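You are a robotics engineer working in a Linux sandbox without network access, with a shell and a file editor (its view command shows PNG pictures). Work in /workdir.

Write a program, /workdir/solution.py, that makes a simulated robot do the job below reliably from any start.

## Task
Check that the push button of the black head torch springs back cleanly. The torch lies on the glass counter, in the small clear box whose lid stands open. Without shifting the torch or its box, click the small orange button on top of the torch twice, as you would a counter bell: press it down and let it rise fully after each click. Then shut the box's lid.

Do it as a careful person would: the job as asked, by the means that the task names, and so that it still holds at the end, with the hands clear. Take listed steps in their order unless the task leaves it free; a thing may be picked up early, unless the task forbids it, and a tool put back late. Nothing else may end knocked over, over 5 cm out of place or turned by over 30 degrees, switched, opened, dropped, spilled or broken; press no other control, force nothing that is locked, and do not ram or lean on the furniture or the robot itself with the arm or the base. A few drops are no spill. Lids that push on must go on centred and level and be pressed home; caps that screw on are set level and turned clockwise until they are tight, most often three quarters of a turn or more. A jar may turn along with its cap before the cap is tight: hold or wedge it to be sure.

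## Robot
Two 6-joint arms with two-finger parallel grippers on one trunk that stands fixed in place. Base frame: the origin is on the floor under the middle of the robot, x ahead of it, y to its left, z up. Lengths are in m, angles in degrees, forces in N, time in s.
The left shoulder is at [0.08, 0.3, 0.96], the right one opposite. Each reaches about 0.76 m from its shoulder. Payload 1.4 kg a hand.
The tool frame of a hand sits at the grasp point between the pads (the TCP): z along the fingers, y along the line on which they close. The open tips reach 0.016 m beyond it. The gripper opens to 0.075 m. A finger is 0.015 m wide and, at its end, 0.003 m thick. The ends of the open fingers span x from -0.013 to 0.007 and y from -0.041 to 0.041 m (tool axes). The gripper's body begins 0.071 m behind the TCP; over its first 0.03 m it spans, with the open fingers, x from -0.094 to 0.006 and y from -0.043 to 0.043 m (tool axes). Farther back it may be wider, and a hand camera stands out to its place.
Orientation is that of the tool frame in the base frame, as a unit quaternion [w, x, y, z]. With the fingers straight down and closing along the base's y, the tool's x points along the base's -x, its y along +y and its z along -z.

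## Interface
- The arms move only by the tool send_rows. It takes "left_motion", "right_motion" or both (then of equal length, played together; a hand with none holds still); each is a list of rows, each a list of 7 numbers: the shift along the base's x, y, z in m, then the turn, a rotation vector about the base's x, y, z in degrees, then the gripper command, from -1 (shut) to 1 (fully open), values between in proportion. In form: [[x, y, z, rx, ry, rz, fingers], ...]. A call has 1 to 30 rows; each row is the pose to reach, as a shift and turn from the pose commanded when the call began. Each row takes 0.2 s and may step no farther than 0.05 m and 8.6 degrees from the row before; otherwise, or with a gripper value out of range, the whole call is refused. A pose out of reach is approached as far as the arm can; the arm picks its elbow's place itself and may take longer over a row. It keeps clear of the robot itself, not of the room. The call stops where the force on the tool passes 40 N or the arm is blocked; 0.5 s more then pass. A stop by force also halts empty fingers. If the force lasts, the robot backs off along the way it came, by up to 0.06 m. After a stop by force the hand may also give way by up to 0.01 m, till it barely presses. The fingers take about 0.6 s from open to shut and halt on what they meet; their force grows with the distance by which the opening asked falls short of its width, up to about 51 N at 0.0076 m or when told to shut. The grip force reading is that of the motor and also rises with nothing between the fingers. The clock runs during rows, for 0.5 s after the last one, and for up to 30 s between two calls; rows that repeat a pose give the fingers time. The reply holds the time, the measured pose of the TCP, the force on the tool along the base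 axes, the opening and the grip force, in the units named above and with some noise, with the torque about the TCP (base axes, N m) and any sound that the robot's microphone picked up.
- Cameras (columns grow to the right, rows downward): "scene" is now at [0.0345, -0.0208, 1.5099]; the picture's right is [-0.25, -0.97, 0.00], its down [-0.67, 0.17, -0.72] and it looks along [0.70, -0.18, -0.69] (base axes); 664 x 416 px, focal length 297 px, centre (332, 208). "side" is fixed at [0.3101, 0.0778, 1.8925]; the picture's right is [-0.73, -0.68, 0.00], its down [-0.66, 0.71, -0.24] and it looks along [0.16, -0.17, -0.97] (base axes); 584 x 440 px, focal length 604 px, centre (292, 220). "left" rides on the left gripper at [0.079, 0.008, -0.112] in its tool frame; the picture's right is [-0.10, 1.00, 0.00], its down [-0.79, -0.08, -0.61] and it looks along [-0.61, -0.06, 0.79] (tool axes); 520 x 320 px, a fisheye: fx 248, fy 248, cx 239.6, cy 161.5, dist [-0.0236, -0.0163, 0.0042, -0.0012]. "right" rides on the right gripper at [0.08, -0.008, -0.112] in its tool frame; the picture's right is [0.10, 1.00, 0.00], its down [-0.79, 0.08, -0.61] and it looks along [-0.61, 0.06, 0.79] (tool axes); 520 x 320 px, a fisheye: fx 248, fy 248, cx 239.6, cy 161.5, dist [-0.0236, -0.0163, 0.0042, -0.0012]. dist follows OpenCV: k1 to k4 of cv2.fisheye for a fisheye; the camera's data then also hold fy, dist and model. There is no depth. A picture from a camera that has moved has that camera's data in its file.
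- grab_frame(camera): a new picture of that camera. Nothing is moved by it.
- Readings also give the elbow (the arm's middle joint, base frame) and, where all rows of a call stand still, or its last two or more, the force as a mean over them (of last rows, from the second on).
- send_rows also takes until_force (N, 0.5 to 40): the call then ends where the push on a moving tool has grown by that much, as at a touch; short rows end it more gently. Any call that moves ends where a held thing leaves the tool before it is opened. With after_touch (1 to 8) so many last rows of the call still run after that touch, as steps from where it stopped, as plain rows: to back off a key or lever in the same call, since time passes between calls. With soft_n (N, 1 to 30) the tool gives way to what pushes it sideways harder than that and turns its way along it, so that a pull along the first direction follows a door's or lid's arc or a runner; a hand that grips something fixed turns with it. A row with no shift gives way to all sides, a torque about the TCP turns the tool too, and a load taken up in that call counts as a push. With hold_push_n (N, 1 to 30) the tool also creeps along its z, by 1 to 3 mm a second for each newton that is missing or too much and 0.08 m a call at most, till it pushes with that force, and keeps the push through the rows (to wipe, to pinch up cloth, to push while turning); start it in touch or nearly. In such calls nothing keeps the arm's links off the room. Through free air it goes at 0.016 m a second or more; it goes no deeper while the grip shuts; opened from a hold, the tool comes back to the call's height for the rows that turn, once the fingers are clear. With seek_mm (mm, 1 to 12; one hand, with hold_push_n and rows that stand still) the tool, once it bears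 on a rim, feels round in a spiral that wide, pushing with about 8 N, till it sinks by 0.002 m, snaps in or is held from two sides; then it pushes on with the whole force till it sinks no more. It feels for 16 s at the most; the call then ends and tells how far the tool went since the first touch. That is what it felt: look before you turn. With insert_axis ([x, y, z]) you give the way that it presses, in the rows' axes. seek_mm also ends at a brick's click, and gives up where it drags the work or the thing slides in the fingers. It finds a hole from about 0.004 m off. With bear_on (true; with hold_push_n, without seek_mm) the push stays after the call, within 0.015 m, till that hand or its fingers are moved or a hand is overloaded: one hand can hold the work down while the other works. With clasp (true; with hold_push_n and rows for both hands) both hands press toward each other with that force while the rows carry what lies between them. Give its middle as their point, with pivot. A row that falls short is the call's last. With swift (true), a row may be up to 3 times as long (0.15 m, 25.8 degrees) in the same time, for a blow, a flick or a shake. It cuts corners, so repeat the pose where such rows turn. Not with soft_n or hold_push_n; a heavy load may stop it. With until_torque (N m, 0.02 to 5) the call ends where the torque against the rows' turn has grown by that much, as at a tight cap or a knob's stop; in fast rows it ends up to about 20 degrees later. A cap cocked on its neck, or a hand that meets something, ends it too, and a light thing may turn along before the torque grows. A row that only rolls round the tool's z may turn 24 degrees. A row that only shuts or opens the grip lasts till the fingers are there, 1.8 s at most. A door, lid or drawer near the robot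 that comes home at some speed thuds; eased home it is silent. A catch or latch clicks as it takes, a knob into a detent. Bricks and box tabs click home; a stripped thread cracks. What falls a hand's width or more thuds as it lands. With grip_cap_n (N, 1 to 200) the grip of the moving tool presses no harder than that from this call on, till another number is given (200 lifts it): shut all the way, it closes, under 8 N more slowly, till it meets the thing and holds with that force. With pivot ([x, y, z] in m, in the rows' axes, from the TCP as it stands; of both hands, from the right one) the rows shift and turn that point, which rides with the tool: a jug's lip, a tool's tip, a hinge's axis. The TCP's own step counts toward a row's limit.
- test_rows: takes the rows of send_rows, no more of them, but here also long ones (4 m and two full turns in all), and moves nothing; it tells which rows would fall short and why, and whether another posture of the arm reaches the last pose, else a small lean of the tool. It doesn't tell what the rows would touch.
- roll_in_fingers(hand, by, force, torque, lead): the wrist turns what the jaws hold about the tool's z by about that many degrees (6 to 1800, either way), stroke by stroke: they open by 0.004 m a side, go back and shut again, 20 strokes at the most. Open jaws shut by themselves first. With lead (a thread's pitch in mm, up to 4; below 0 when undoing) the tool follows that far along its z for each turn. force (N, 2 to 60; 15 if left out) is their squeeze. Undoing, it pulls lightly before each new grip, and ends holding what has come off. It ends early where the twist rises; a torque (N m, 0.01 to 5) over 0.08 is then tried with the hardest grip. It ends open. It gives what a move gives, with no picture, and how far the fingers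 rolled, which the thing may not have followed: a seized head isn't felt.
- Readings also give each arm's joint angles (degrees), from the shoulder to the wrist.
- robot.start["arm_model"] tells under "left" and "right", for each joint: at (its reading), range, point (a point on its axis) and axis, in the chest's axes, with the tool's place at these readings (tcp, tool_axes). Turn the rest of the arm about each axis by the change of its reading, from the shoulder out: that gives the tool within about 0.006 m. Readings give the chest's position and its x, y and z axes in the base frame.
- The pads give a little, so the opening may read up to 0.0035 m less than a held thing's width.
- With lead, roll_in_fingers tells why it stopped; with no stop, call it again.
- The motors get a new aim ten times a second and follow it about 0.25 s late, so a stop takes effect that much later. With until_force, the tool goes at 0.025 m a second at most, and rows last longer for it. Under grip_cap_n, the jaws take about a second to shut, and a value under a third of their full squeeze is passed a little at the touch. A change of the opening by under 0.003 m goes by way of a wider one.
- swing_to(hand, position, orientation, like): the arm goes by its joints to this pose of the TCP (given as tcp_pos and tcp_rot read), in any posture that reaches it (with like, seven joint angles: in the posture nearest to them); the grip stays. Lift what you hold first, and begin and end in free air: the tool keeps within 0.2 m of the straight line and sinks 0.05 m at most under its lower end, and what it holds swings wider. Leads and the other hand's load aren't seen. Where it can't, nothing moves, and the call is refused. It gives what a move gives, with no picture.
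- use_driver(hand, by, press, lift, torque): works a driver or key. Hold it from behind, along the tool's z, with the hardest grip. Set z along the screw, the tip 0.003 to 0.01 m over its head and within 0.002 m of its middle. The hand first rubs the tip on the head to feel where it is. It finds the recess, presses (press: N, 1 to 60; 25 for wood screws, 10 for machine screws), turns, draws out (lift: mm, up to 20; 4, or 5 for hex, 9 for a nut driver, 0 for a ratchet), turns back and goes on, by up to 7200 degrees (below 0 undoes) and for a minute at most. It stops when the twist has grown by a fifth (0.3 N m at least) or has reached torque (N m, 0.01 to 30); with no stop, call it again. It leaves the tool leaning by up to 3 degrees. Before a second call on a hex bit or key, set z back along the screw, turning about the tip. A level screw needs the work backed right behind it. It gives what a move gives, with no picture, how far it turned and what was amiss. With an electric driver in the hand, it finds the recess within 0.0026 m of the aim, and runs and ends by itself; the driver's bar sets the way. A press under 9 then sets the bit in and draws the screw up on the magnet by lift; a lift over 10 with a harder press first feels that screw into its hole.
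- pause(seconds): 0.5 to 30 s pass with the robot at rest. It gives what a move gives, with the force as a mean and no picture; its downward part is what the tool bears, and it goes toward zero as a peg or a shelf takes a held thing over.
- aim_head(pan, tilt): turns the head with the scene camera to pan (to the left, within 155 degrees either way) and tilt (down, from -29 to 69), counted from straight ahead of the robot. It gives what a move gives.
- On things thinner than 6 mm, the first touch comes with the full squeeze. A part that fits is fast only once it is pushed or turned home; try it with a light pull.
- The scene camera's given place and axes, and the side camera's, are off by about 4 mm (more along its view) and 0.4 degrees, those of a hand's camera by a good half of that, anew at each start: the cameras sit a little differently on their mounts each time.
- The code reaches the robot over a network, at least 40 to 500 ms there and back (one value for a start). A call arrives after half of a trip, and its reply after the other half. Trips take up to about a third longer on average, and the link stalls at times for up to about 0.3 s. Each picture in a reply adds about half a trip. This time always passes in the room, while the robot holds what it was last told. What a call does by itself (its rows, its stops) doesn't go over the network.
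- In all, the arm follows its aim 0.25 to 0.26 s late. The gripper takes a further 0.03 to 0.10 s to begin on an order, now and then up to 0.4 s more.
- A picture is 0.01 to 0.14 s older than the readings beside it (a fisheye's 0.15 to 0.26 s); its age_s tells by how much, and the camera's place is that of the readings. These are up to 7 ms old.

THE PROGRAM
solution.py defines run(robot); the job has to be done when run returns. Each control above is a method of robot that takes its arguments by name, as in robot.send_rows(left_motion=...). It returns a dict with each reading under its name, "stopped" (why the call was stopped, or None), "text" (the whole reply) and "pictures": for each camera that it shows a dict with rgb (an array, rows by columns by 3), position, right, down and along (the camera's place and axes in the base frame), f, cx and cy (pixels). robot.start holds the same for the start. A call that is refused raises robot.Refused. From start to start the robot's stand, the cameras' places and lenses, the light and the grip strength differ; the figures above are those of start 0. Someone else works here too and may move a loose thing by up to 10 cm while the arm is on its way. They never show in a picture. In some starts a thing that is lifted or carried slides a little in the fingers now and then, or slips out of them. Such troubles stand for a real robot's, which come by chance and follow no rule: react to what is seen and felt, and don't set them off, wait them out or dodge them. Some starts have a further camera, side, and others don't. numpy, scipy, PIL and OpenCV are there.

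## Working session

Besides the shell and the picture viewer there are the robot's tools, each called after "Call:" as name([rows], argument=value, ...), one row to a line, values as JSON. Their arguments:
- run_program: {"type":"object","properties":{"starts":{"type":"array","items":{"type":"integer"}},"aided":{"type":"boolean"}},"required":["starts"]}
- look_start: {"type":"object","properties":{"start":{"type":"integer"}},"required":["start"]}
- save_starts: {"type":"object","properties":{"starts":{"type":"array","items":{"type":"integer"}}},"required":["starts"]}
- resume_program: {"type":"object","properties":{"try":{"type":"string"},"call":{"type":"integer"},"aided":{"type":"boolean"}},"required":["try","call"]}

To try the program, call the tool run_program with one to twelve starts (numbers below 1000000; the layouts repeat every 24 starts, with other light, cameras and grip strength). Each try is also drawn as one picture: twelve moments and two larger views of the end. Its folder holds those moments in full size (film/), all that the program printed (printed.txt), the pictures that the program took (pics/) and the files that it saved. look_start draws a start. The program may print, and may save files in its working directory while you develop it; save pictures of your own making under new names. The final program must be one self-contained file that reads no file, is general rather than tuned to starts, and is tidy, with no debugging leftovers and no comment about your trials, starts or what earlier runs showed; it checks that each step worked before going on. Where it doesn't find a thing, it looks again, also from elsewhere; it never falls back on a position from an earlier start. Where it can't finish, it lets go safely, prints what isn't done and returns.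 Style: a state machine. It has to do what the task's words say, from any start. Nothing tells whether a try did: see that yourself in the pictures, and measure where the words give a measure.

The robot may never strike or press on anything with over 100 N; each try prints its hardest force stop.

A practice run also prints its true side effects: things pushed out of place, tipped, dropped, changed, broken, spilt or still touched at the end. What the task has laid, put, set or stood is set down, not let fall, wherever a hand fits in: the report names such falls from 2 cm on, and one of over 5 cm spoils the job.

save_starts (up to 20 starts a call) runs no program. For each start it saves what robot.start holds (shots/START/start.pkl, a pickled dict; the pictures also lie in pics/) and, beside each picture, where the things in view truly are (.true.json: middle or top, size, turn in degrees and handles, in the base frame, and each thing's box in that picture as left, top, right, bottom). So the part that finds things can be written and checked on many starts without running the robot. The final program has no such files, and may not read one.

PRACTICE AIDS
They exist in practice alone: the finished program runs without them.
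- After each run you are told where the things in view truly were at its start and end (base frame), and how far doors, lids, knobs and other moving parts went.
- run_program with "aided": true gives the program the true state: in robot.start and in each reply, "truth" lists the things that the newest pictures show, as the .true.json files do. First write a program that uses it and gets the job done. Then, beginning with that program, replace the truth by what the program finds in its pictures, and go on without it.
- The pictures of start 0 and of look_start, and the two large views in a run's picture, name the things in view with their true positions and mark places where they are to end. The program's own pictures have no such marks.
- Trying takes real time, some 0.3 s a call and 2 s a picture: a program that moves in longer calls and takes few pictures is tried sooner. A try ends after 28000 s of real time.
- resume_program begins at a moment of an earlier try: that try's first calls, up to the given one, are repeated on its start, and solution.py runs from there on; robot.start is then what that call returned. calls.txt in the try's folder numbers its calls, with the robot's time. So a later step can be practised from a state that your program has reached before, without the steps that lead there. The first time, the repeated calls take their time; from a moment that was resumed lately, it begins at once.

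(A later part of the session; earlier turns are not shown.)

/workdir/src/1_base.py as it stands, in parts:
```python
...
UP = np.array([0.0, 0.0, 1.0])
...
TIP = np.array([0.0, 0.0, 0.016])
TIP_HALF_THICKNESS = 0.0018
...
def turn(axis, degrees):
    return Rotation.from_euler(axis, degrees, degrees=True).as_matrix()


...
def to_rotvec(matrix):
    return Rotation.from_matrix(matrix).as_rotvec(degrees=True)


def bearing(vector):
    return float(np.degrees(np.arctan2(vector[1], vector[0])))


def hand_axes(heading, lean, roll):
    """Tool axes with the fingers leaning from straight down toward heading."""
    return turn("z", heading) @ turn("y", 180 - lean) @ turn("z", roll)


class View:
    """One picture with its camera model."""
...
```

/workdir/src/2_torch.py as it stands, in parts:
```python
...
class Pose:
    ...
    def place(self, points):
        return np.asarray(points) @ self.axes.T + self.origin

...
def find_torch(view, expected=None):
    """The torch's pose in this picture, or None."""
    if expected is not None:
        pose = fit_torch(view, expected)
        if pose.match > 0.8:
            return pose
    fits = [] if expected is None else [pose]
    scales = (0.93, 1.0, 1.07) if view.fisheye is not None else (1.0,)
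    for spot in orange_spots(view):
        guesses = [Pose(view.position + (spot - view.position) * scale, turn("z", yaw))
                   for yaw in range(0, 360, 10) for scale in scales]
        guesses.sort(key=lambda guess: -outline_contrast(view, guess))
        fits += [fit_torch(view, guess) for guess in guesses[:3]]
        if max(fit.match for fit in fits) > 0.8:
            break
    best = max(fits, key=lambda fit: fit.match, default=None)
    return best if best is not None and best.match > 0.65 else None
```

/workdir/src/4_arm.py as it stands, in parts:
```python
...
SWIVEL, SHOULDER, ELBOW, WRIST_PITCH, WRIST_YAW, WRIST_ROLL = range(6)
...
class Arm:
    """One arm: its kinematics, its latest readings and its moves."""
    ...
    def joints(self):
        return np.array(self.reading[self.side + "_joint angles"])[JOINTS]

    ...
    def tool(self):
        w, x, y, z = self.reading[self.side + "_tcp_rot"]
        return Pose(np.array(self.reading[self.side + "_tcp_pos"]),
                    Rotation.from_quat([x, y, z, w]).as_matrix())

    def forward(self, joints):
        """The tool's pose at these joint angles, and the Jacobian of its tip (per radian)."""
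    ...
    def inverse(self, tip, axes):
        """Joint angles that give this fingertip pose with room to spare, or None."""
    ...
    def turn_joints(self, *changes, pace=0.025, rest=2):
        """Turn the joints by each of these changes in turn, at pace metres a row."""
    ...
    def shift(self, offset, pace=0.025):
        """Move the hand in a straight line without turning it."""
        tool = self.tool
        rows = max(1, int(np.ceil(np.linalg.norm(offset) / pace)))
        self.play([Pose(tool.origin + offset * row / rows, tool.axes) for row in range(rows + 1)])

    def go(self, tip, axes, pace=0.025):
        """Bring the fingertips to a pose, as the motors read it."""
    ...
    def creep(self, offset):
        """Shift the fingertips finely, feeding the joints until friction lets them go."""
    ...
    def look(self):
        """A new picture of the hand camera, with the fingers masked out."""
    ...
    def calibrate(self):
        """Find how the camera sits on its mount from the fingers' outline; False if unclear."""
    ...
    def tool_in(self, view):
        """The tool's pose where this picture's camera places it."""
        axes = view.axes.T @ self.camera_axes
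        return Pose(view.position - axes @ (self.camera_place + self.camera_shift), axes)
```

View /workdir/start0/pics/000_scene.png

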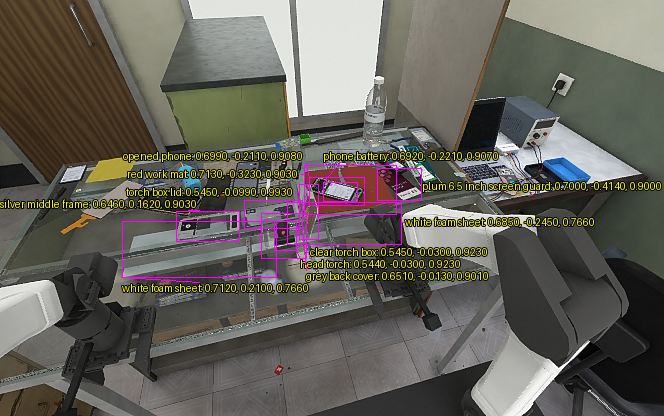

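```bash
cd /workdir; sed -i 's/return best if best is not None and best.match > 0.65 else None/least = 0.65 if view.fisheye is not None else 0.5\n    return best if best is not None and best.match > least else None/' src/2_torch.py
cat > devlog.py <<'EOF'

import pickle as _pickle
np.set_printoptions(precision=4, suppress=True, linewidth=200)
class _Log:
    def __init__(s, robot):
        s._r = robot; s.start = robot.start; s.Refused = robot.Refused; s.log = [('start', {}, robot.start)]
    def __getattr__(s, name):
        f = getattr(s._r, name)
        def call(**k):
            o = f(**k); s.log.append((name, k, o)); return o
        return call
    def save(s): _pickle.dump(s.log, open('log.pkl', 'wb'))
def _truth(o): return {x['name']: x for x in o.get('truth', [])}
EOF
cat > exp7.py <<'EOF'
def run(robot):
    r=_Log(robot)
    try: _go(r)
    finally: r.save()
def _go(r):
    t=_truth(r.start); c=np.array(t['head torch']['centre']); b0=np.array([c[0]-.006,c[1],.941])
    torch=find_torch(View(r.start['pictures']['scene'])); print('head',torch.origin-b0,torch.yaw,torch.match)
    a=Arm(r,'left')
    if a.tool.origin[2]<1: a.shift(UP*(1.02-a.tool.origin[2]),pace=.04)
    b=torch.origin
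    head=bearing(b-a.pivots[0])
    for lean in range(10,60,5):
        if a.inverse(b+UP*.03,hand_axes(head,lean,-90)) is not None: break
    lean+=5
    print('heading',head,'lean',lean)
    R=hand_axes(head,lean,-90)
    fw=turn('z',head)[:,0]
    def see(tag,exp=None):
        v=a.look(); ok=a.calibrate(); p=find_torch(v,exp); tool=a.tool_in(v)
        if p is None: print(tag,'none'); return None,None
        tip=tool.place(TIP)
        # contact edge
        low=np.sign(tool.axes[:,1]@p.axes[:,2])
        edge=tool.place(TIP-np.array([0,low*TIP_HALF_THICKNESS,0]))
        t=_truth(r.log[-1][2])
        print(tag,'cal',ok,a.camera_shift*1e3,'m%.2f'%p.match,'seen',(p.origin-b0)*1e3,to_rotvec(p.axes).round(1),'edge in torch',((edge-p.origin)@p.axes*1e3).round(2),'btn',t.get('torch button',{}).get('now'),t.get('head torch',{}).get('centre'))
        return p,edge
    a.go(b+UP*.12-fw*.08,hand_axes(head,lean+15,-90)); p,e=see('far')
    a.go(b+UP*.06-fw*.02,R); p,e=see('mid')
    a.go(a.tool.place(TIP)+p.place([0,0,.028])-e,R,pace=.015); p,e=see('near',p)
    for i in range(4):
        off=p.place([0,0,.010])-e
        if np.linalg.norm(off[:2])<.0007 and abs(off[2])<.003: break
        n=len(r.log); a.creep(off); print('calls',len(r.log)-n); p,e=see('al%d'%i,p)
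    def sh(tag):
        o=a.reading; print(tag,'t%.1f'%o['clock'],a.tool.place(TIP)*1e3,o['left_contact_force'],a.joints,a.sounds); a.sounds=[]
    sh('s')
    q0=a.joints.copy(); J=a.forward(q0)[1]; lever=-J[2,SHOULDER]; print('J',J[:3].round(3).tolist())
    for i in range(32):
        ch=np.zeros(6); ch[SHOULDER]=np.degrees(.002/lever)
        a.turn_joints(ch,rest=1); sh('dn%d'%i); p2,e=see('   ',p); p=p2 or p
        if (_truth(r.log[-1][2]).get('torch button',{}).get('now') or 0)!=0:
            k=globals().setdefault('_k',[]);k.append(1)
            if len(k)>7: break
    for i in range(8):
        ch=np.zeros(6); ch[SHOULDER]=-np.degrees(.006/lever)
        a.turn_joints(ch,rest=1); sh('up%d'%i); p2,e=see('   ',p); p=p2 or p
    a.shift(UP*.05)
EOF
cat src/1_base.py src/2_torch.py src/4_arm.py devlog.py exp7.py > solution.py; python3 -c "
import pickle
log=pickle.load(open('runs/008_start9/log.pkl','rb'))
for n,k,o in log[5:8]:
    if 'truth' in o: print([x for x in o['truth'] if 'torch' in x['name']])
print(log[0][2]['arm_model']['left'])"
```

```text
[{'name': 'torch button', 'centre': [0.488, 0.07, 0.939], 'handles': [[0.488, 0.07, 0.941]], 'moves': 'slides', 'axis': [-0.02, 0.0, -1.0], 'now': -0.0, 'shut_open': [0.0, 0.002]}, {'name': 'torch box lid', 'centre': [0.495, 0.001, 0.993], 'handles': [[0.495, -0.007, 1.044]], 'moves': 'turns', 'axis': [1.0, 0.0, 0.0], 'pivot': [0.495, 0.021, 0.946], 'now': 105.0, 'shut_open': [0.0, 105.0]}, {'name': 'head torch', 'centre': [0.494, 0.07, 0.923], 'size': [0.05, 0.063, 0.038], 'yaw': -90.0, 'tilt': 1, 'foot_top_z': [0.903, 0.942]}, {'name': 'clear torch box', 'centre': [0.495, 0.07, 0.923], 'size': [0.098, 0.1, 0.046], 'yaw': -90.0, 'tilt': 0, 'foot_top_z': [0.9, 0.946]}]
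[{'name': 'torch button', 'centre': [0.488, 0.07, 0.939], 'handles': [[0.488, 0.07, 0.941]], 'moves': 'slides', 'axis': [-0.02, 0.0, -1.0], 'now': -0.0, 'shut_open': [0.0, 0.002]}, {'name': 'torch box lid', 'centre': [0.495, 0.001, 0.993], 'handles': [[0.495, -0.007, 1.044]], 'moves': 'turns', 'axis': [1.0, 0.0, 0.0], 'pivot': [0.495, 0.021, 0.946], 'now': 105.0, 'shut_open': [0.0, 105.0]}, {'name': 'head torch', 'centre': [0.494, 0.07, 0.923], 'size': [0.05, 0.063, 0.038], 'yaw': -90.0, 'tilt': 1, 'foot_top_z': [0.903, 0.942]}, {'name': 'clear torch box', 'centre': [0.495, 0.07, 0.923], 'size': [0.098, 0.1, 0.046], 'yaw': -90.0, 'tilt': 0, 'foot_top_z': [0.9, 0.946]}]
[{'name': 'torch button', 'centre': [0.488, 0.07, 0.939], 'handles': [[0.488, 0.07, 0.941]], 'moves': 'slides', 'axis': [-0.02, 0.0, -1.0], 'now': -0.0, 'shut_open': [0.0, 0.002]}, {'name': 'torch box lid', 'centre': [0.495, 0.001, 0.993], 'handles': [[0.495, -0.007, 1.044]], 'moves': 'turns', 'axis': [1.0, 0.0, 0.0], 'pivot': [0.495, 0.021, 0.946], 'now': 105.0, 'shut_open': [0.0, 105.0]}, {'name': 'head torch', 'centre': [0.494, 0.07, 0.923], 'size': [0.05, 0.063, 0.038], 'yaw': -90.0, 'tilt': 1, 'foot_top_z': [0.903, 0.942]}, {'name': 'clear torch box', 'centre': [0.495, 0.07, 0.923], 'size': [0.098, 0.1, 0.046], 'yaw': -90.0, 'tilt': 0, 'foot_top_z': [0.9, 0.946]}]
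{'at': [0.31, 4.86, 0.0, 87.48, 87.71, 89.56, -0.25], 'range': [[-148.0, 173.0], [-88.0, 118.0], [0.0, 0.0], [2.0, 175.0], [-88.0, 88.0], [2.0, 178.0], [-118.0, 118.0]], 'point': [[0.06, 0.3, -0.0409], [0.08, 0.2999, 0.0], [0.08, 0.2999, 0.0], [0.1024, 0.2997, 0.2631], [0.3496, 0.2984, 0.313], [0.389, 0.2982, 0.239], [0.3495, 0.2981, 0.2037]], 'axis': [[0.0, 0.0, -1.0], [0.0055, 1.0, 0.0], [0.0, 0.0, 0.0], [0.0055, 1.0, 0.0], [0.0055, 1.0, 0.0], [1.0, -0.0055, -0.0008], [0.0008, 0.0076, 1.0]], 'slides': [False, False, False, False, False, False, False], 'tcp': [0.3054, 0.2976, 0.0727], 'tool_axes': [[-1.0, 0.0099, 0.0007], [0.0099, 0.9999, -0.0076], [-0.0008, -0.0076, -1.0]]}
```

Call:
run_program(starts=[0], aided=true)

```text
start 0: the program ran to its end; ended at 95 s after 106 calls; force stops 0; side effects: none; picture: runs/010_start0/film.png
truly, at the start (base frame, m): torch box lid middle [0.545, -0.099, 0.993], turned to 105.0 degrees (shut 0.0, open 105.0); head torch middle [0.544, -0.03, 0.923], turned -90.0 degrees; clear torch box middle [0.545, -0.03, 0.923], turned -90.0 degrees; silver middle frame middle [0.646, 0.162, 0.903], turned -2.0 degrees; phone battery middle [0.692, -0.221, 0.907], turned -36.0 degrees; white foam sheet middle [0.685, -0.245, 0.766], turned -90.0 degrees; opened phone middle [0.699, -0.211, 0.908], turned -36.0 degrees; red work mat top [0.713, -0.323, 0.903], turned -90.0 degrees; grey back cover middle [0.651, -0.013, 0.901], turned -179.0 degrees; plum 6.5 inch screen guard middle [0.7, -0.414, 0.9], turned -77.0 degrees; white foam sheet middle [0.712, 0.21, 0.766], turned -90.0 degrees
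truly, at the end (base frame, m): torch box lid middle [0.546, -0.1, 0.993], turned to 105.0 degrees (shut 0.0, open 105.0); head torch middle [0.549, -0.035, 0.923], turned -90.0 degrees; clear torch box middle [0.546, -0.031, 0.923], turned -90.0 degrees; grey back cover middle [0.651, -0.013, 0.901], turned -179.0 degrees; silver middle frame middle [0.646, 0.162, 0.903], turned -2.0 degrees; tweezers leg middle [0.767, -0.009, 0.904], turned to 3.0 degrees (shut 0.0, open 3.0); opened phone middle [0.699, -0.211, 0.908], turned -36.0 degrees; phone battery middle [0.692, -0.221, 0.907], turned -36.0 degrees; straight tweezers middle [0.764, -0.009, 0.901], turned -99.0 degrees; red peel tab middle [0.757, 0.122, 0.909], turned -161.0 degrees; swivel cap middle [0.794, -0.106, 0.906], turned to 0.0 degrees (shut 0.0, open 360.0); red work mat top [0.713, -0.323, 0.903], turned -90.0 degrees; black phone middle [0.779, 0.146, 0.904], turned -99.0 degrees; grey phone middle [0.83, 0.052, 0.905], turned -98.0 degrees; black screwdriver middle [0.854, -0.125, 0.906], turned -108.0 degrees; grey parts pack middle [0.763, 0.063, 0.771], turned -87.0 degrees
truly, parts that move: torch box lid turns from 0 (shut) to 105 (open) degrees: 105 at the start, 105 to 105 on the way, 105 at the end; tweezers leg turns from 0 (shut) to 3 (open) degrees: 3 at the start, 3 to 3 on the way, 3 at the end; swivel cap turns from 0 (shut) to 360 (open) degrees: 0 at the start, 0 to 0 on the way, 0 at the end; torch button slides from 0 (shut) to 2 (open) mm: -0 at the start, -0 to -0 on the way, -0 at the end
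4.8728 931.2607] [-6.0, 3.0, 3.9] [29.8 42.6 63.2 40.5 88.8 87.3] []
    cal False [ 1.4361  2.5483 -4.1199] m0.75 seen [15.0339 -3.4633 -9.4601] [-0.1  4.9 -0.4] edge in torch [-1.23 -1.26 -3.68] btn None [0.554, -0.038, 0.923]
dn31 t82.9 [550.2532 -36.1057 931.1031] [-8.7, 3.9, 3.5] [29.8 43.  62.8 40.4 88.8 87.3] []
    cal False [ 1.3877  2.5406 -4.041 ] m0.83 seen [16.5749 -4.8783 -9.5262] [-0.1  5.  -0.1] edge in torch [-1.35 -1.39 -3.62] btn None [0.556, -0.039, 0.923]
up0 t84.2 [550.964  -36.1302 931.318 ] [-3.4, 1.5, 3.3] [29.8 43.1 62.6 40.5 88.7 87.4] []
    cal False [ 1.3395  2.5331 -3.9626] m0.85 seen [17.4878 -5.0541 -9.4417] [-0.3  4.9 -0.2] edge in torch [-1.65 -1.42 -3.4 ] btn None [0.556, -0.04, 0.923]
up1 t85.5 [551.2829 -35.8544 931.5375] [0.5, -0.5, 3.7] [29.7 43.  62.7 40.4 88.7 87.4] []
    cal False [ 1.292   2.5256 -3.8839] m0.86 seen [17.689  -4.6915 -9.2012] [-0.2  4.8 -0. ] edge in torch [-1.63 -1.43 -3.39] btn None [0.556, -0.04, 0.923]
up2 t86.9 [551.3184 -35.8628 931.7608] [3.9, -2.1, 3.6] [29.7 42.9 63.  40.  88.7 87.4] []
    cal False [ 1.2489  2.5188 -3.8141] m0.85 seen [18.0325 -4.505  -9.11  ] [-0.2  4.9  0. ] edge in torch [-1.82 -1.46 -3.19] btn None [0.556, -0.04, 0.923]
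up3 t88.2 [551.1184 -35.9628 931.9608] [4.9, -2.9, 3.2] [29.7 42.8 63.2 39.9 88.7 87.4] []
    cal False [ 1.2088  2.5127 -3.7491] m0.85 seen [17.8194 -4.6283 -9.0262] [-0.2  4.8 -0.1] edge in torch [-1.82 -1.45 -3.09] btn None [0.556, -0.04, 0.923]
up4 t89.5 [550.3184 -35.4628 932.2608] [3.1, -1.5, 1.5] [29.7 42.5 63.6 39.8 88.7 87.4] []
    cal False [ 1.1743  2.5071 -3.6926] m0.88 seen [16.5784 -4.4586 -8.8474] [-0.2  4.9 -0.1] edge in torch [-1.82 -1.41 -3.03] btn None [0.556, -0.039, 0.923]
up5 t90.8 [545.5036 -33.2377 934.2865] [5.4, -4.5, 1.4] [29.8 41.5 64.5 40.3 88.7 87.4] []
    cal False [ 1.1397  2.503  -3.6356] m0.96 seen [11.1771 -2.1055 -7.6202] [ 0.   4.6 -0.1] edge in torch [-1.15 -1.22 -2.  ] btn None [0.551, -0.037, 0.923]
up6 t92.2 [544.494  -32.4043 934.4692] [3.1, -0.9, -0.1] [29.8 41.4 64.5 40.6 88.7 87.4] ['heard: click']
    cal False [ 1.1062  2.5    -3.5816] m0.95 seen [10.6317 -1.3142 -7.6394] [-0.2  4.5 -0.2] edge in torch [-1.58 -1.33 -1.71] btn None [0.55, -0.036, 0.923]
up7 t93.5 [542.3496 -31.121  934.6601] [0.7, -0.5, -0.9] [29.7 41.2 64.4 41.5 88.7 87.4] []
    cal False [ 1.064   2.4946 -3.5145] m0.93 seen [ 9.8289 -0.9053 -7.7077] [-0.3  4.6 -0.2] edge in torch [-3.13 -0.45 -1.76] btn None [0.549, -0.035, 0.923]
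```

```bash
cd /workdir; cat runs/010_start0/printed.txt | cut -c1-200; ls runs/010_start0/pics | head -80 | tr '\n' ' '
```

```text
head [0.0182 0.0042 0.    ] -0.7612799346526139 0.6746031746031746
heading -33.28128726457067 lean 35
far cal True [ 1.7235  2.5894 -4.5077] m0.70 seen [ -4.2743   0.1667 -15.3277] [-0.4  4.1 -1.5] edge in torch [-50.12  47.98 132.73] btn -0.0 [0.544, -0.03, 0.923]
mid cal True [ 2.2661  2.6521 -5.5419] m0.74 seen [-0.5419  3.3133 -8.4741] [-0.8  4.1 -1.1] edge in torch [ 1.37 10.26 65.06] btn -0.0 [0.544, -0.03, 0.923]
near cal True [ 2.1439  2.6725 -5.2759] m0.93 seen [ 1.2793  3.3764 -8.1487] [-0.5  4.5 -1.1] edge in torch [-4.65 -3.23 35.01] btn -0.0 [0.544, -0.03, 0.923]
calls 8
al0 cal True [ 1.9675  2.6345 -5.0083] m0.94 seen [ 2.623   3.4317 -7.4823] [-0.5  4.5 -0.9] edge in torch [-2.18 -0.34  8.72] btn -0.0 [0.544, -0.03, 0.923]
calls 8
al1 cal True [ 2.0553  2.6585 -5.1259] m0.96 seen [ 2.6898  3.5134 -7.3298] [-0.7  4.6 -1.1] edge in torch [ 0.45 -0.32 11.12] btn -0.0 [0.544, -0.03, 0.923]
s t34.0 [538.3549 -26.6015 948.2336] [2.7, -0.7, 0.4] [29.8 39.  65.1 42.5 89.5 87.2] []
J [[-0.326, -0.01, -0.188, -0.186, 0.112, 0.031], [-0.479, 0.005, 0.107, 0.107, 0.145, -0.02], [-0.0, -0.557, -0.391, -0.139, -0.038, 0.024]]
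dn0 t35.2 [538.1154 -26.567  948.0336] [4.2, -3.3, -0.1] [29.7 39.  65.2 42.4 89.2 87.1] []
    cal True [ 2.018   2.6558 -5.0451] m0.92 seen [ 3.2498  4.185  -7.4239] [-0.5  4.5 -0.9] edge in torch [-0.35 -0.72 10.82] btn -0.0 [0.544, -0.03, 0.923]
dn1 t36.5 [538.4412 -26.3422 947.9396] [4.6, -2.2, 1.4] [29.7 39.  65.3 42.3 89.2 87.1] []
    cal True [ 1.8332  2.6277 -4.7382] m0.93 seen [ 3.4234  4.5085 -7.4173] [-0.6  4.5 -1. ] edge in torch [-0.52 -0.92 10.91] btn -0.0 [0.544, -0.03, 0.923]
dn2 t37.8 [537.1855 -26.8179 948.2001] [-1.0, 0.8, -0.6] [29.8 39.1 65.  42.9 89.3 87.2] []
    cal True [ 1.7116  2.6095 -4.5358] m0.93 seen [ 3.1091  3.6039 -7.6033] [-0.4  4.5 -0.9] edge in torch [-1.49 -0.29 11.19] btn -0.0 [0.544, -0.03, 0.923]
dn3 t39.1 [538.1302 -26.7175 948.5251] [1.3, -0.8, 0.8] [29.8 39.1 65.  42.6 89.3 87.2] []
    cal True [ 1.6355  2.5967 -4.4077] m0.93 seen [ 3.0994  3.8402 -7.634 ] [-0.4  4.5 -0.9] edge in torch [-0.84 -0.92 12.04] btn -0.0 [0.544, -0.03, 0.923]
dn4 t40.4 [537.9302 -27.0175 947.5251] [1.9, -0.1, 0.0] [29.8 39.  65.3 42.3 89.3 87.2] []
    cal True [ 1.5785  2.5863 -4.3108] m0.94 seen [ 3.0939  3.8593 -7.936 ] [-0.4  4.5 -0.9] edge in torch [-0.96 -0.97 11.09] btn -0.0 [0.544, -0.03, 0.923]
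dn5 t41.7 [537.5865 -26.3091 946.7977] [-5.9, 3.7, -0.6] [29.8 39.1 65.2 42.6 89.3 87.2] []
    cal True [ 1.5954  2.5895 -4.3316] m0.92 seen [ 3.1192  3.7673 -7.9997] [-0.4  4.5 -0.9] edge in torch [-1.44 -0.6  10.49] btn -0.0 [0.544, -0.03, 0.923]
dn6 t43.0 [537.7192 -26.5928 947.1106] [-1.2, 1.0, 0.7] [29.8 39.1 65.2 42.5 89.3 87.2] []
    cal True [ 1.5677  2.5856 -4.2855] m0.94 seen [ 3.2268  3.9261 -8.1427] [-0.4  4.5 -0.9] edge in torch [-1.27 -0.84 10.81] btn -0.0 [0.544, -0.03, 0.923]
dn7 t44.3 [538.3047 -27.0581 942.9354] [-1.3, 1.5, 0.8] [29.8 39.8 64.8 42.8 89.3 87.2] []
    cal True [ 1.6117  2.5877 -4.365 ] m0.95 seen [ 3.5618  4.1597 -7.6196] [-0.5  4.5 -0.9] edge in torch [-0.68 -1.09  6.12] btn -0.0 [0.544, -0.03, 0.923]
dn8 t45.5 [538.4047 -27.0581 942.7354] [-1.0, 0.2, 0.8] [29.8 39.8 64.8 42.7 89.3 87.2] []
    cal True [ 1.6241  2.5869 -4.3922] m0.94 seen [ 3.5859  4.1963 -7.6767] [-0.4  4.5 -0.9] edge in torch [-0.55 -1.13  6.1 ] btn -0.0 [0.544, -0.03, 0.923]
dn9 t46.8 [539.0047 -27.1581 941.7354] [-0.1, 0.5, 0.7] [29.8 39.9 64.8 42.6 89.3 87.2] []
    cal True [ 1.6722  2.5919 -4.473 ] m0.96 seen [ 3.582   4.1492 -7.7086] [-0.4  4.5 -0.9] edge in torch [-0.13 -1.38  5.06] btn -0.0 [0.544, -0.03, 0.923]
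dn10 t48.1 [538.4022 -26.991  937.2576] [-4.1, 2.0, -0.7] [29.8 40.4 64.8 42.6 89.3 87.2] []
    cal True [ 1.7073  2.5962 -4.5305] m0.96 seen [ 4.2788  4.3128 -7.79  ] [-0.5  4.5 -0.9] edge in torch [-0.5  -1.26  0.47] btn -0.0 [0.544, -0.03, 0.923]
dn11 t49.4 [538.3022 -27.091  937.1576] [-0.4, -0.3, 1.3] [29.8 40.4 64.8 42.6 89.3 87.2] []
    cal True [ 1.721   2.5974 -4.554 ] m0.96 seen [ 4.1157  4.1851 -7.8038] [-0.5  4.5 -0.9] edge in torch [-0.5  -1.25  0.36] btn -0.0 [0.544, -0.03, 0.923]
dn12 t50.6 [538.0694 -26.8072 934.4452] [-4.9, 2.3, -0.7] [29.8 40.4 65.3 42.2 89.3 87.2] []
    cal True [ 1.7363  2.5965 -4.5868] m0.95 seen [ 4.5486  4.3102 -7.6865] [-0.4  4.6 -0.9] edge in torch [-0.99 -1.01 -2.29] btn None [0.544, -0.03, 0.923]
dn13 t51.9 [538.1694 -26.8072 934.4452] [-3.7, 2.7, -1.0] [29.8 40.4 65.3 42.2 89.3 87.2] []
    cal True [ 1.7338  2.5935 -4.5894] m0.96 seen [ 4.5927  4.2955 -7.5935] [-0.4  4.6 -0.9] edge in torch [-0.94 -0.99 -2.39] btn None [0.544, -0.03, 0.923]
dn14 t53.2 [538.0694 -27.0072 934.3452] [-3.4, 2.1, 0.8] [29.8 40.4 65.3 42.2 89.3 87.2] []
    cal True [ 1.7269  2.5898 -4.5842] m0.95 seen [ 4.3883  4.087  -7.6681] [-0.4  4.6 -0.9] edge in torch [-0.93 -1.   -2.39] btn None [0.544, -0.03, 0.923]
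dn15 t54.5 [538.6135 -26.8159 934.3718] [0.1, -0.7, 2.4] [29.8 40.4 65.4 42.  89.3 87.2] []
    cal True [ 1.7146  2.5867 -4.568 ] m0.95 seen [ 4.8238  4.4641 -7.7489] [-0.4  4.6 -0.8] edge in torch [-0.76 -1.09 -2.37] btn None [0.544, -0.03, 0.923]
dn16 t55.8 [538.9944 -26.9912 933.1535] [-2.3, 1.6, 2.7] [29.7 40.7 65.2 42.  89.3 87.2] ['heard: click']
    cal True [ 1.7331  2.5881 -4.6029] m0.95 seen [ 5.2229  4.0622 -7.7483] [-0.4  4.5 -0.8] edge in torch [-0.55 -1.04 -3.84] btn None [0.544, -0.031, 0.923]
dn17 t57.1 [539.5056 -27.6161 932.9676] [-3.4, 2.0, 0.8] [29.8 40.7 65.2 41.9 89.3 87.2] []
    cal True [ 1.7434  2.5895 -4.6254] m0.97 seen [ 5.285   3.3937 -7.7447] [-0.3  4.5 -0.7] edge in torch [-0.44 -1.02 -3.93] btn None [0.545, -0.031, 0.923]
dn18 t58.4 [540.2056 -28.5161 932.6676] [-4.0, 2.2, 0.9] [29.8 41.1 64.7 42.1 89.3 87.2] []
    cal False [ 1.7444  2.5882 -4.6306] m0.95 seen [ 6.3009  2.4594 -7.9415] [-0.2  4.5 -0.6] edge in torch [-0.53 -1.06 -4.11] btn None [0.546, -0.032, 0.923]
dn19 t59.8 [540.3056 -28.6161 932.5676] [-3.5, 1.5, 2.3] [29.8 41.1 64.6 42.  89.3 87.2] []
    cal False [ 1.7344  2.5861 -4.6167] m0.95 seen [ 6.4215  2.3138 -8.0143] [-0.3  4.4 -0.8] edge in torch [-0.53 -1.03 -4.21] btn None [0.546, -0.032, 0.923]
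dn20 t61.1 [541.8237 -30.0493 932.2883] [-4.7, 2.9, 2.1] [29.8 41.4 64.2 41.9 89.2 87.2] []
    cal False [ 1.7315  2.5847 -4.6136] m0.95 seen [ 7.9793  1.3807 -8.2686] [-0.4  4.6 -0.7] edge in torch [-0.64 -1.15 -4.16] btn None [0.547, -0.033, 0.923]
dn21 t62.4 [541.9237 -30.0493 932.2883] [-2.6, 1.4, 2.9] [29.8 41.4 64.3 41.9 89.2 87.2] []
    cal False [ 1.7323  2.5839 -4.6155] m0.95 seen [ 8.1458  1.3507 -8.3777] [-0.4  4.7 -0.6] edge in torch [-0.67 -1.14 -4.12] btn None [0.547, -0.033, 0.923]
dn22 t63.7 [542.847  -29.4903 932.0145] [-4.2, 2.2, 2.2] [29.7 41.6 64.1 41.8 89.  87.2] []
    cal False [ 1.7318  2.5826 -4.6151] m0.97 seen [ 8.998   1.5424 -8.3404] [-0.4  4.7 -0.6] edge in torch [-0.63 -1.14 -4.2 ] btn None [0.548, -0.033, 0.923]
dn23 t65.0 [543.9168 -31.1252 931.5645] [-6.2, 4.3, 2.0] [29.8 41.7 64.2 41.2 89.1 87.2] []
    cal False [ 1.708   2.5796 -4.577 ] m0.96 seen [10.4868  0.2326 -8.5836] [-0.3  4.5 -0.7] edge in torch [-0.78 -1.2  -4.04] btn None [0.55, -0.035, 0.923]
dn24 t66.3 [545.1578 -32.1991 931.6123] [-5.9, 3.9, 2.3] [29.8 41.8 64.3 40.7 89.  87.2] []
    cal False [ 1.6898  2.578  -4.5456] m0.97 seen [11.1725 -1.239  -8.8026] [-0.1  4.6 -0.7] edge in torch [-0.59 -1.14 -4.09] btn None [0.551, -0.035, 0.923]
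dn25 t67.6 [545.1578 -32.2991 931.7123] [-2.5, 2.1, 4.2] [29.8 41.7 64.4 40.7 89.  87.2] []
    cal False [ 1.6555  2.5741 -4.488 ] m0.95 seen [11.0676 -1.4114 -8.7075] [-0.2  4.6 -0.7] edge in torch [-0.57 -1.13 -4.09] btn None [0.551, -0.035, 0.923]
dn26 t68.9 [545.5768 -32.1236 931.7314] [-3.9, 2.8, 3.4] [29.7 41.9 64.2 40.7 88.9 87.2] []
    cal False [ 1.6146  2.5689 -4.4207] m0.95 seen [11.5366 -1.2294 -8.5877] [-0.1  4.8 -0.6] edge in torch [-0.46 -1.08 -4.12] btn None [0.551, -0.036, 0.923]
dn27 t70.2 [545.8877 -32.9482 931.546 ] [-3.9, 1.7, 3.9] [29.8 41.9 64.2 40.5 88.9 87.2] []
    cal False [ 1.5787  2.5652 -4.3609] m0.91 seen [11.7468 -2.0243 -8.5696] [ 0.2  4.8 -0.6] edge in torch [-0.42 -1.02 -4.14] btn None [0.552, -0.036, 0.923]
dn28 t71.7 [547.4877 -33.8482 931.546 ] [-3.9, 2.3, 4.1] [29.8 42.4 63.4 40.8 88.9 87.2] []
    cal False [ 1.5411  2.5606 -4.2968] m0.74 seen [13.7912 -2.6813 -8.8738] [-0.1  4.8 -0.6] edge in torch [-0.99 -1.24 -3.87] btn None [0.553, -0.037, 0.923]
dn29 t75.7 [548.0233 -33.7568 931.4691] [-2.2, 0.4, 4.5] [29.8 42.4 63.4 40.7 88.9 87.2] []
    cal False [ 1.493   2.5553 -4.215 ] m0.75 seen [14.254  -2.7892 -8.9959] [-0.   4.8 -0.5] edge in torch [-1.03 -1.21 -3.8 ] btn None [0.553, -0.037, 0.923]
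dn30 t79.6 [548.7986 -34.8728 931.2607] [-6.0, 3.0, 3.9] [29.8 42.6 63.2 40.5 88.8 87.3] []
    cal False [ 1.4361  2.5483 -4.1199] m0.75 seen [15.0339 -3.4633 -9.4601] [-0.1  4.9 -0.4] edge in torch [-1.23 -1.26 -3.68] btn None [0.554, -0.038, 0.923]
dn31 t82.9 [550.2532 -36.1057 931.1031] [-8.7, 3.9, 3.5] [29.8 43.  62.8 40.4 88.8 87.3] []
    cal False [ 1.3877  2.5406 -4.041 ] m0.83 seen [16.5749 -4.8783 -9.5262] [-0.1  5.  -0.1] edge in torch [-1.35 -1.39 -3.62] btn None [0.556, -0.039, 0.923]
up0 t84.2 [550.964  -36.1302 931.318 ] [-3.4, 1.5, 3.3] [29.8 43.1 62.6 40.5 88.7 87.4] []
    cal False [ 1.3395  2.5331 -3.9626] m0.85 seen [17.4878 -5.0541 -9.4417] [-0.3  4.9 -0.2] edge in torch [-1.65 -1.42 -3.4 ] btn None [0.556, -0.04, 0.923]
up1 t85.5 [551.2829 -35.8544 931.5375] [0.5, -0.5, 3.7] [29.7 43.  62.7 40.4 88.7 87.4] []
    cal False [ 1.292   2.5256 -3.8839] m0.86 seen [17.689  -4.6915 -9.2012] [-0.2  4.8 -0. ] edge in torch [-1.63 -1.43 -3.39] btn None [0.556, -0.04, 0.923]
up2 t86.9 [551.3184 -35.8628 931.7608] [3.9, -2.1, 3.6] [29.7 42.9 63.  40.  88.7 87.4] []
    cal False [ 1.2489  2.5188 -3.8141] m0.85 seen [18.0325 -4.505  -9.11  ] [-0.2  4.9  0. ] edge in torch [-1.82 -1.46 -3.19] btn None [0.556, -0.04, 0.923]
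up3 t88.2 [551.1184 -35.9628 931.9608] [4.9, -2.9, 3.2] [29.7 42.8 63.2 39.9 88.7 87.4] []
    cal False [ 1.2088  2.5127 -3.7491] m0.85 seen [17.8194 -4.6283 -9.0262] [-0.2  4.8 -0.1] edge in torch [-1.82 -1.45 -3.09] btn None [0.556, -0.04, 0.923]
up4 t89.5 [550.3184 -35.4628 932.2608] [3.1, -1.5, 1.5] [29.7 42.5 63.6 39.8 88.7 87.4] []
    cal False [ 1.1743  2.5071 -3.6926] m0.88 seen [16.5784 -4.4586 -8.8474] [-0.2  4.9 -0.1] edge in torch [-1.82 -1.41 -3.03] btn None [0.556, -0.039, 0.923]
up5 t90.8 [545.5036 -33.2377 934.2865] [5.4, -4.5, 1.4] [29.8 41.5 64.5 40.3 88.7 87.4] []
    cal False [ 1.1397  2.503  -3.6356] m0.96 seen [11.1771 -2.1055 -7.6202] [ 0.   4.6 -0.1] edge in torch [-1.15 -1.22 -2.  ] btn None [0.551, -0.037, 0.923]
up6 t92.2 [544.494  -32.4043 934.4692] [3.1, -0.9, -0.1] [29.8 41.4 64.5 40.6 88.7 87.4] ['heard: click']
    cal False [ 1.1062  2.5    -3.5816] m0.95 seen [10.6317 -1.3142 -7.6394] [-0.2  4.5 -0.2] edge in torch [-1.58 -1.33 -1.71] btn None [0.55, -0.036, 0.923]
up7 t93.5 [542.3496 -31.121  934.6601] [0.7, -0.5, -0.9] [29.7 41.2 64.4 41.5 88.7 87.4] []
    cal False [ 1.064   2.4946 -3.5145] m0.93 seen [ 9.8289 -0.9053 -7.7077] [-0.3  4.6 -0.2] edge in torch [-3.13 -0.45 -1.76] btn None [0.549, -0.035, 0.923]
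000_left.json 000_left.png 000_right.json 000_right.png 000_scene.json 000_scene.png 000_side.json 000_side.png 004_left.json 004_left.png 006_left.json 006_left.png 009_left.json 009_left.png 019_left.json 019_left.png 030_left.json 030_left.png 032_left.json 032_left.png 034_left.json 034_left.png 037_left.json 037_left.png 039_left.json 039_left.png 041_left.json 041_left.png 043_left.json 043_left.png 046_left.json 046_left.png 048_left.json 048_left.png 050_left.json 050_left.png 052_left.json 052_left.png 055_left.json 055_left.png 057_left.json 057_left.png 059_left.json 059_left.png 061_left.json 061_left.png 064_left.json 064_left.png 066_left.json 066_left.png 068_left.json 068_left.png 070_left.json 070_left.png 073_left.json 073_left.png 075_left.json 075_left.png 077_left.json 077_left.png 079_left.json 079_left.png 082_left.json 082_left.png 084_left.json 084_left.png 086_left.json 086_left.png 088_left.json 088_left.png 091_left.json 091_left.png 093_left.json 093_left.png 095_left.json 095_left.png 098_left.json 098_left.png 100_left.json 100_left.png 
```

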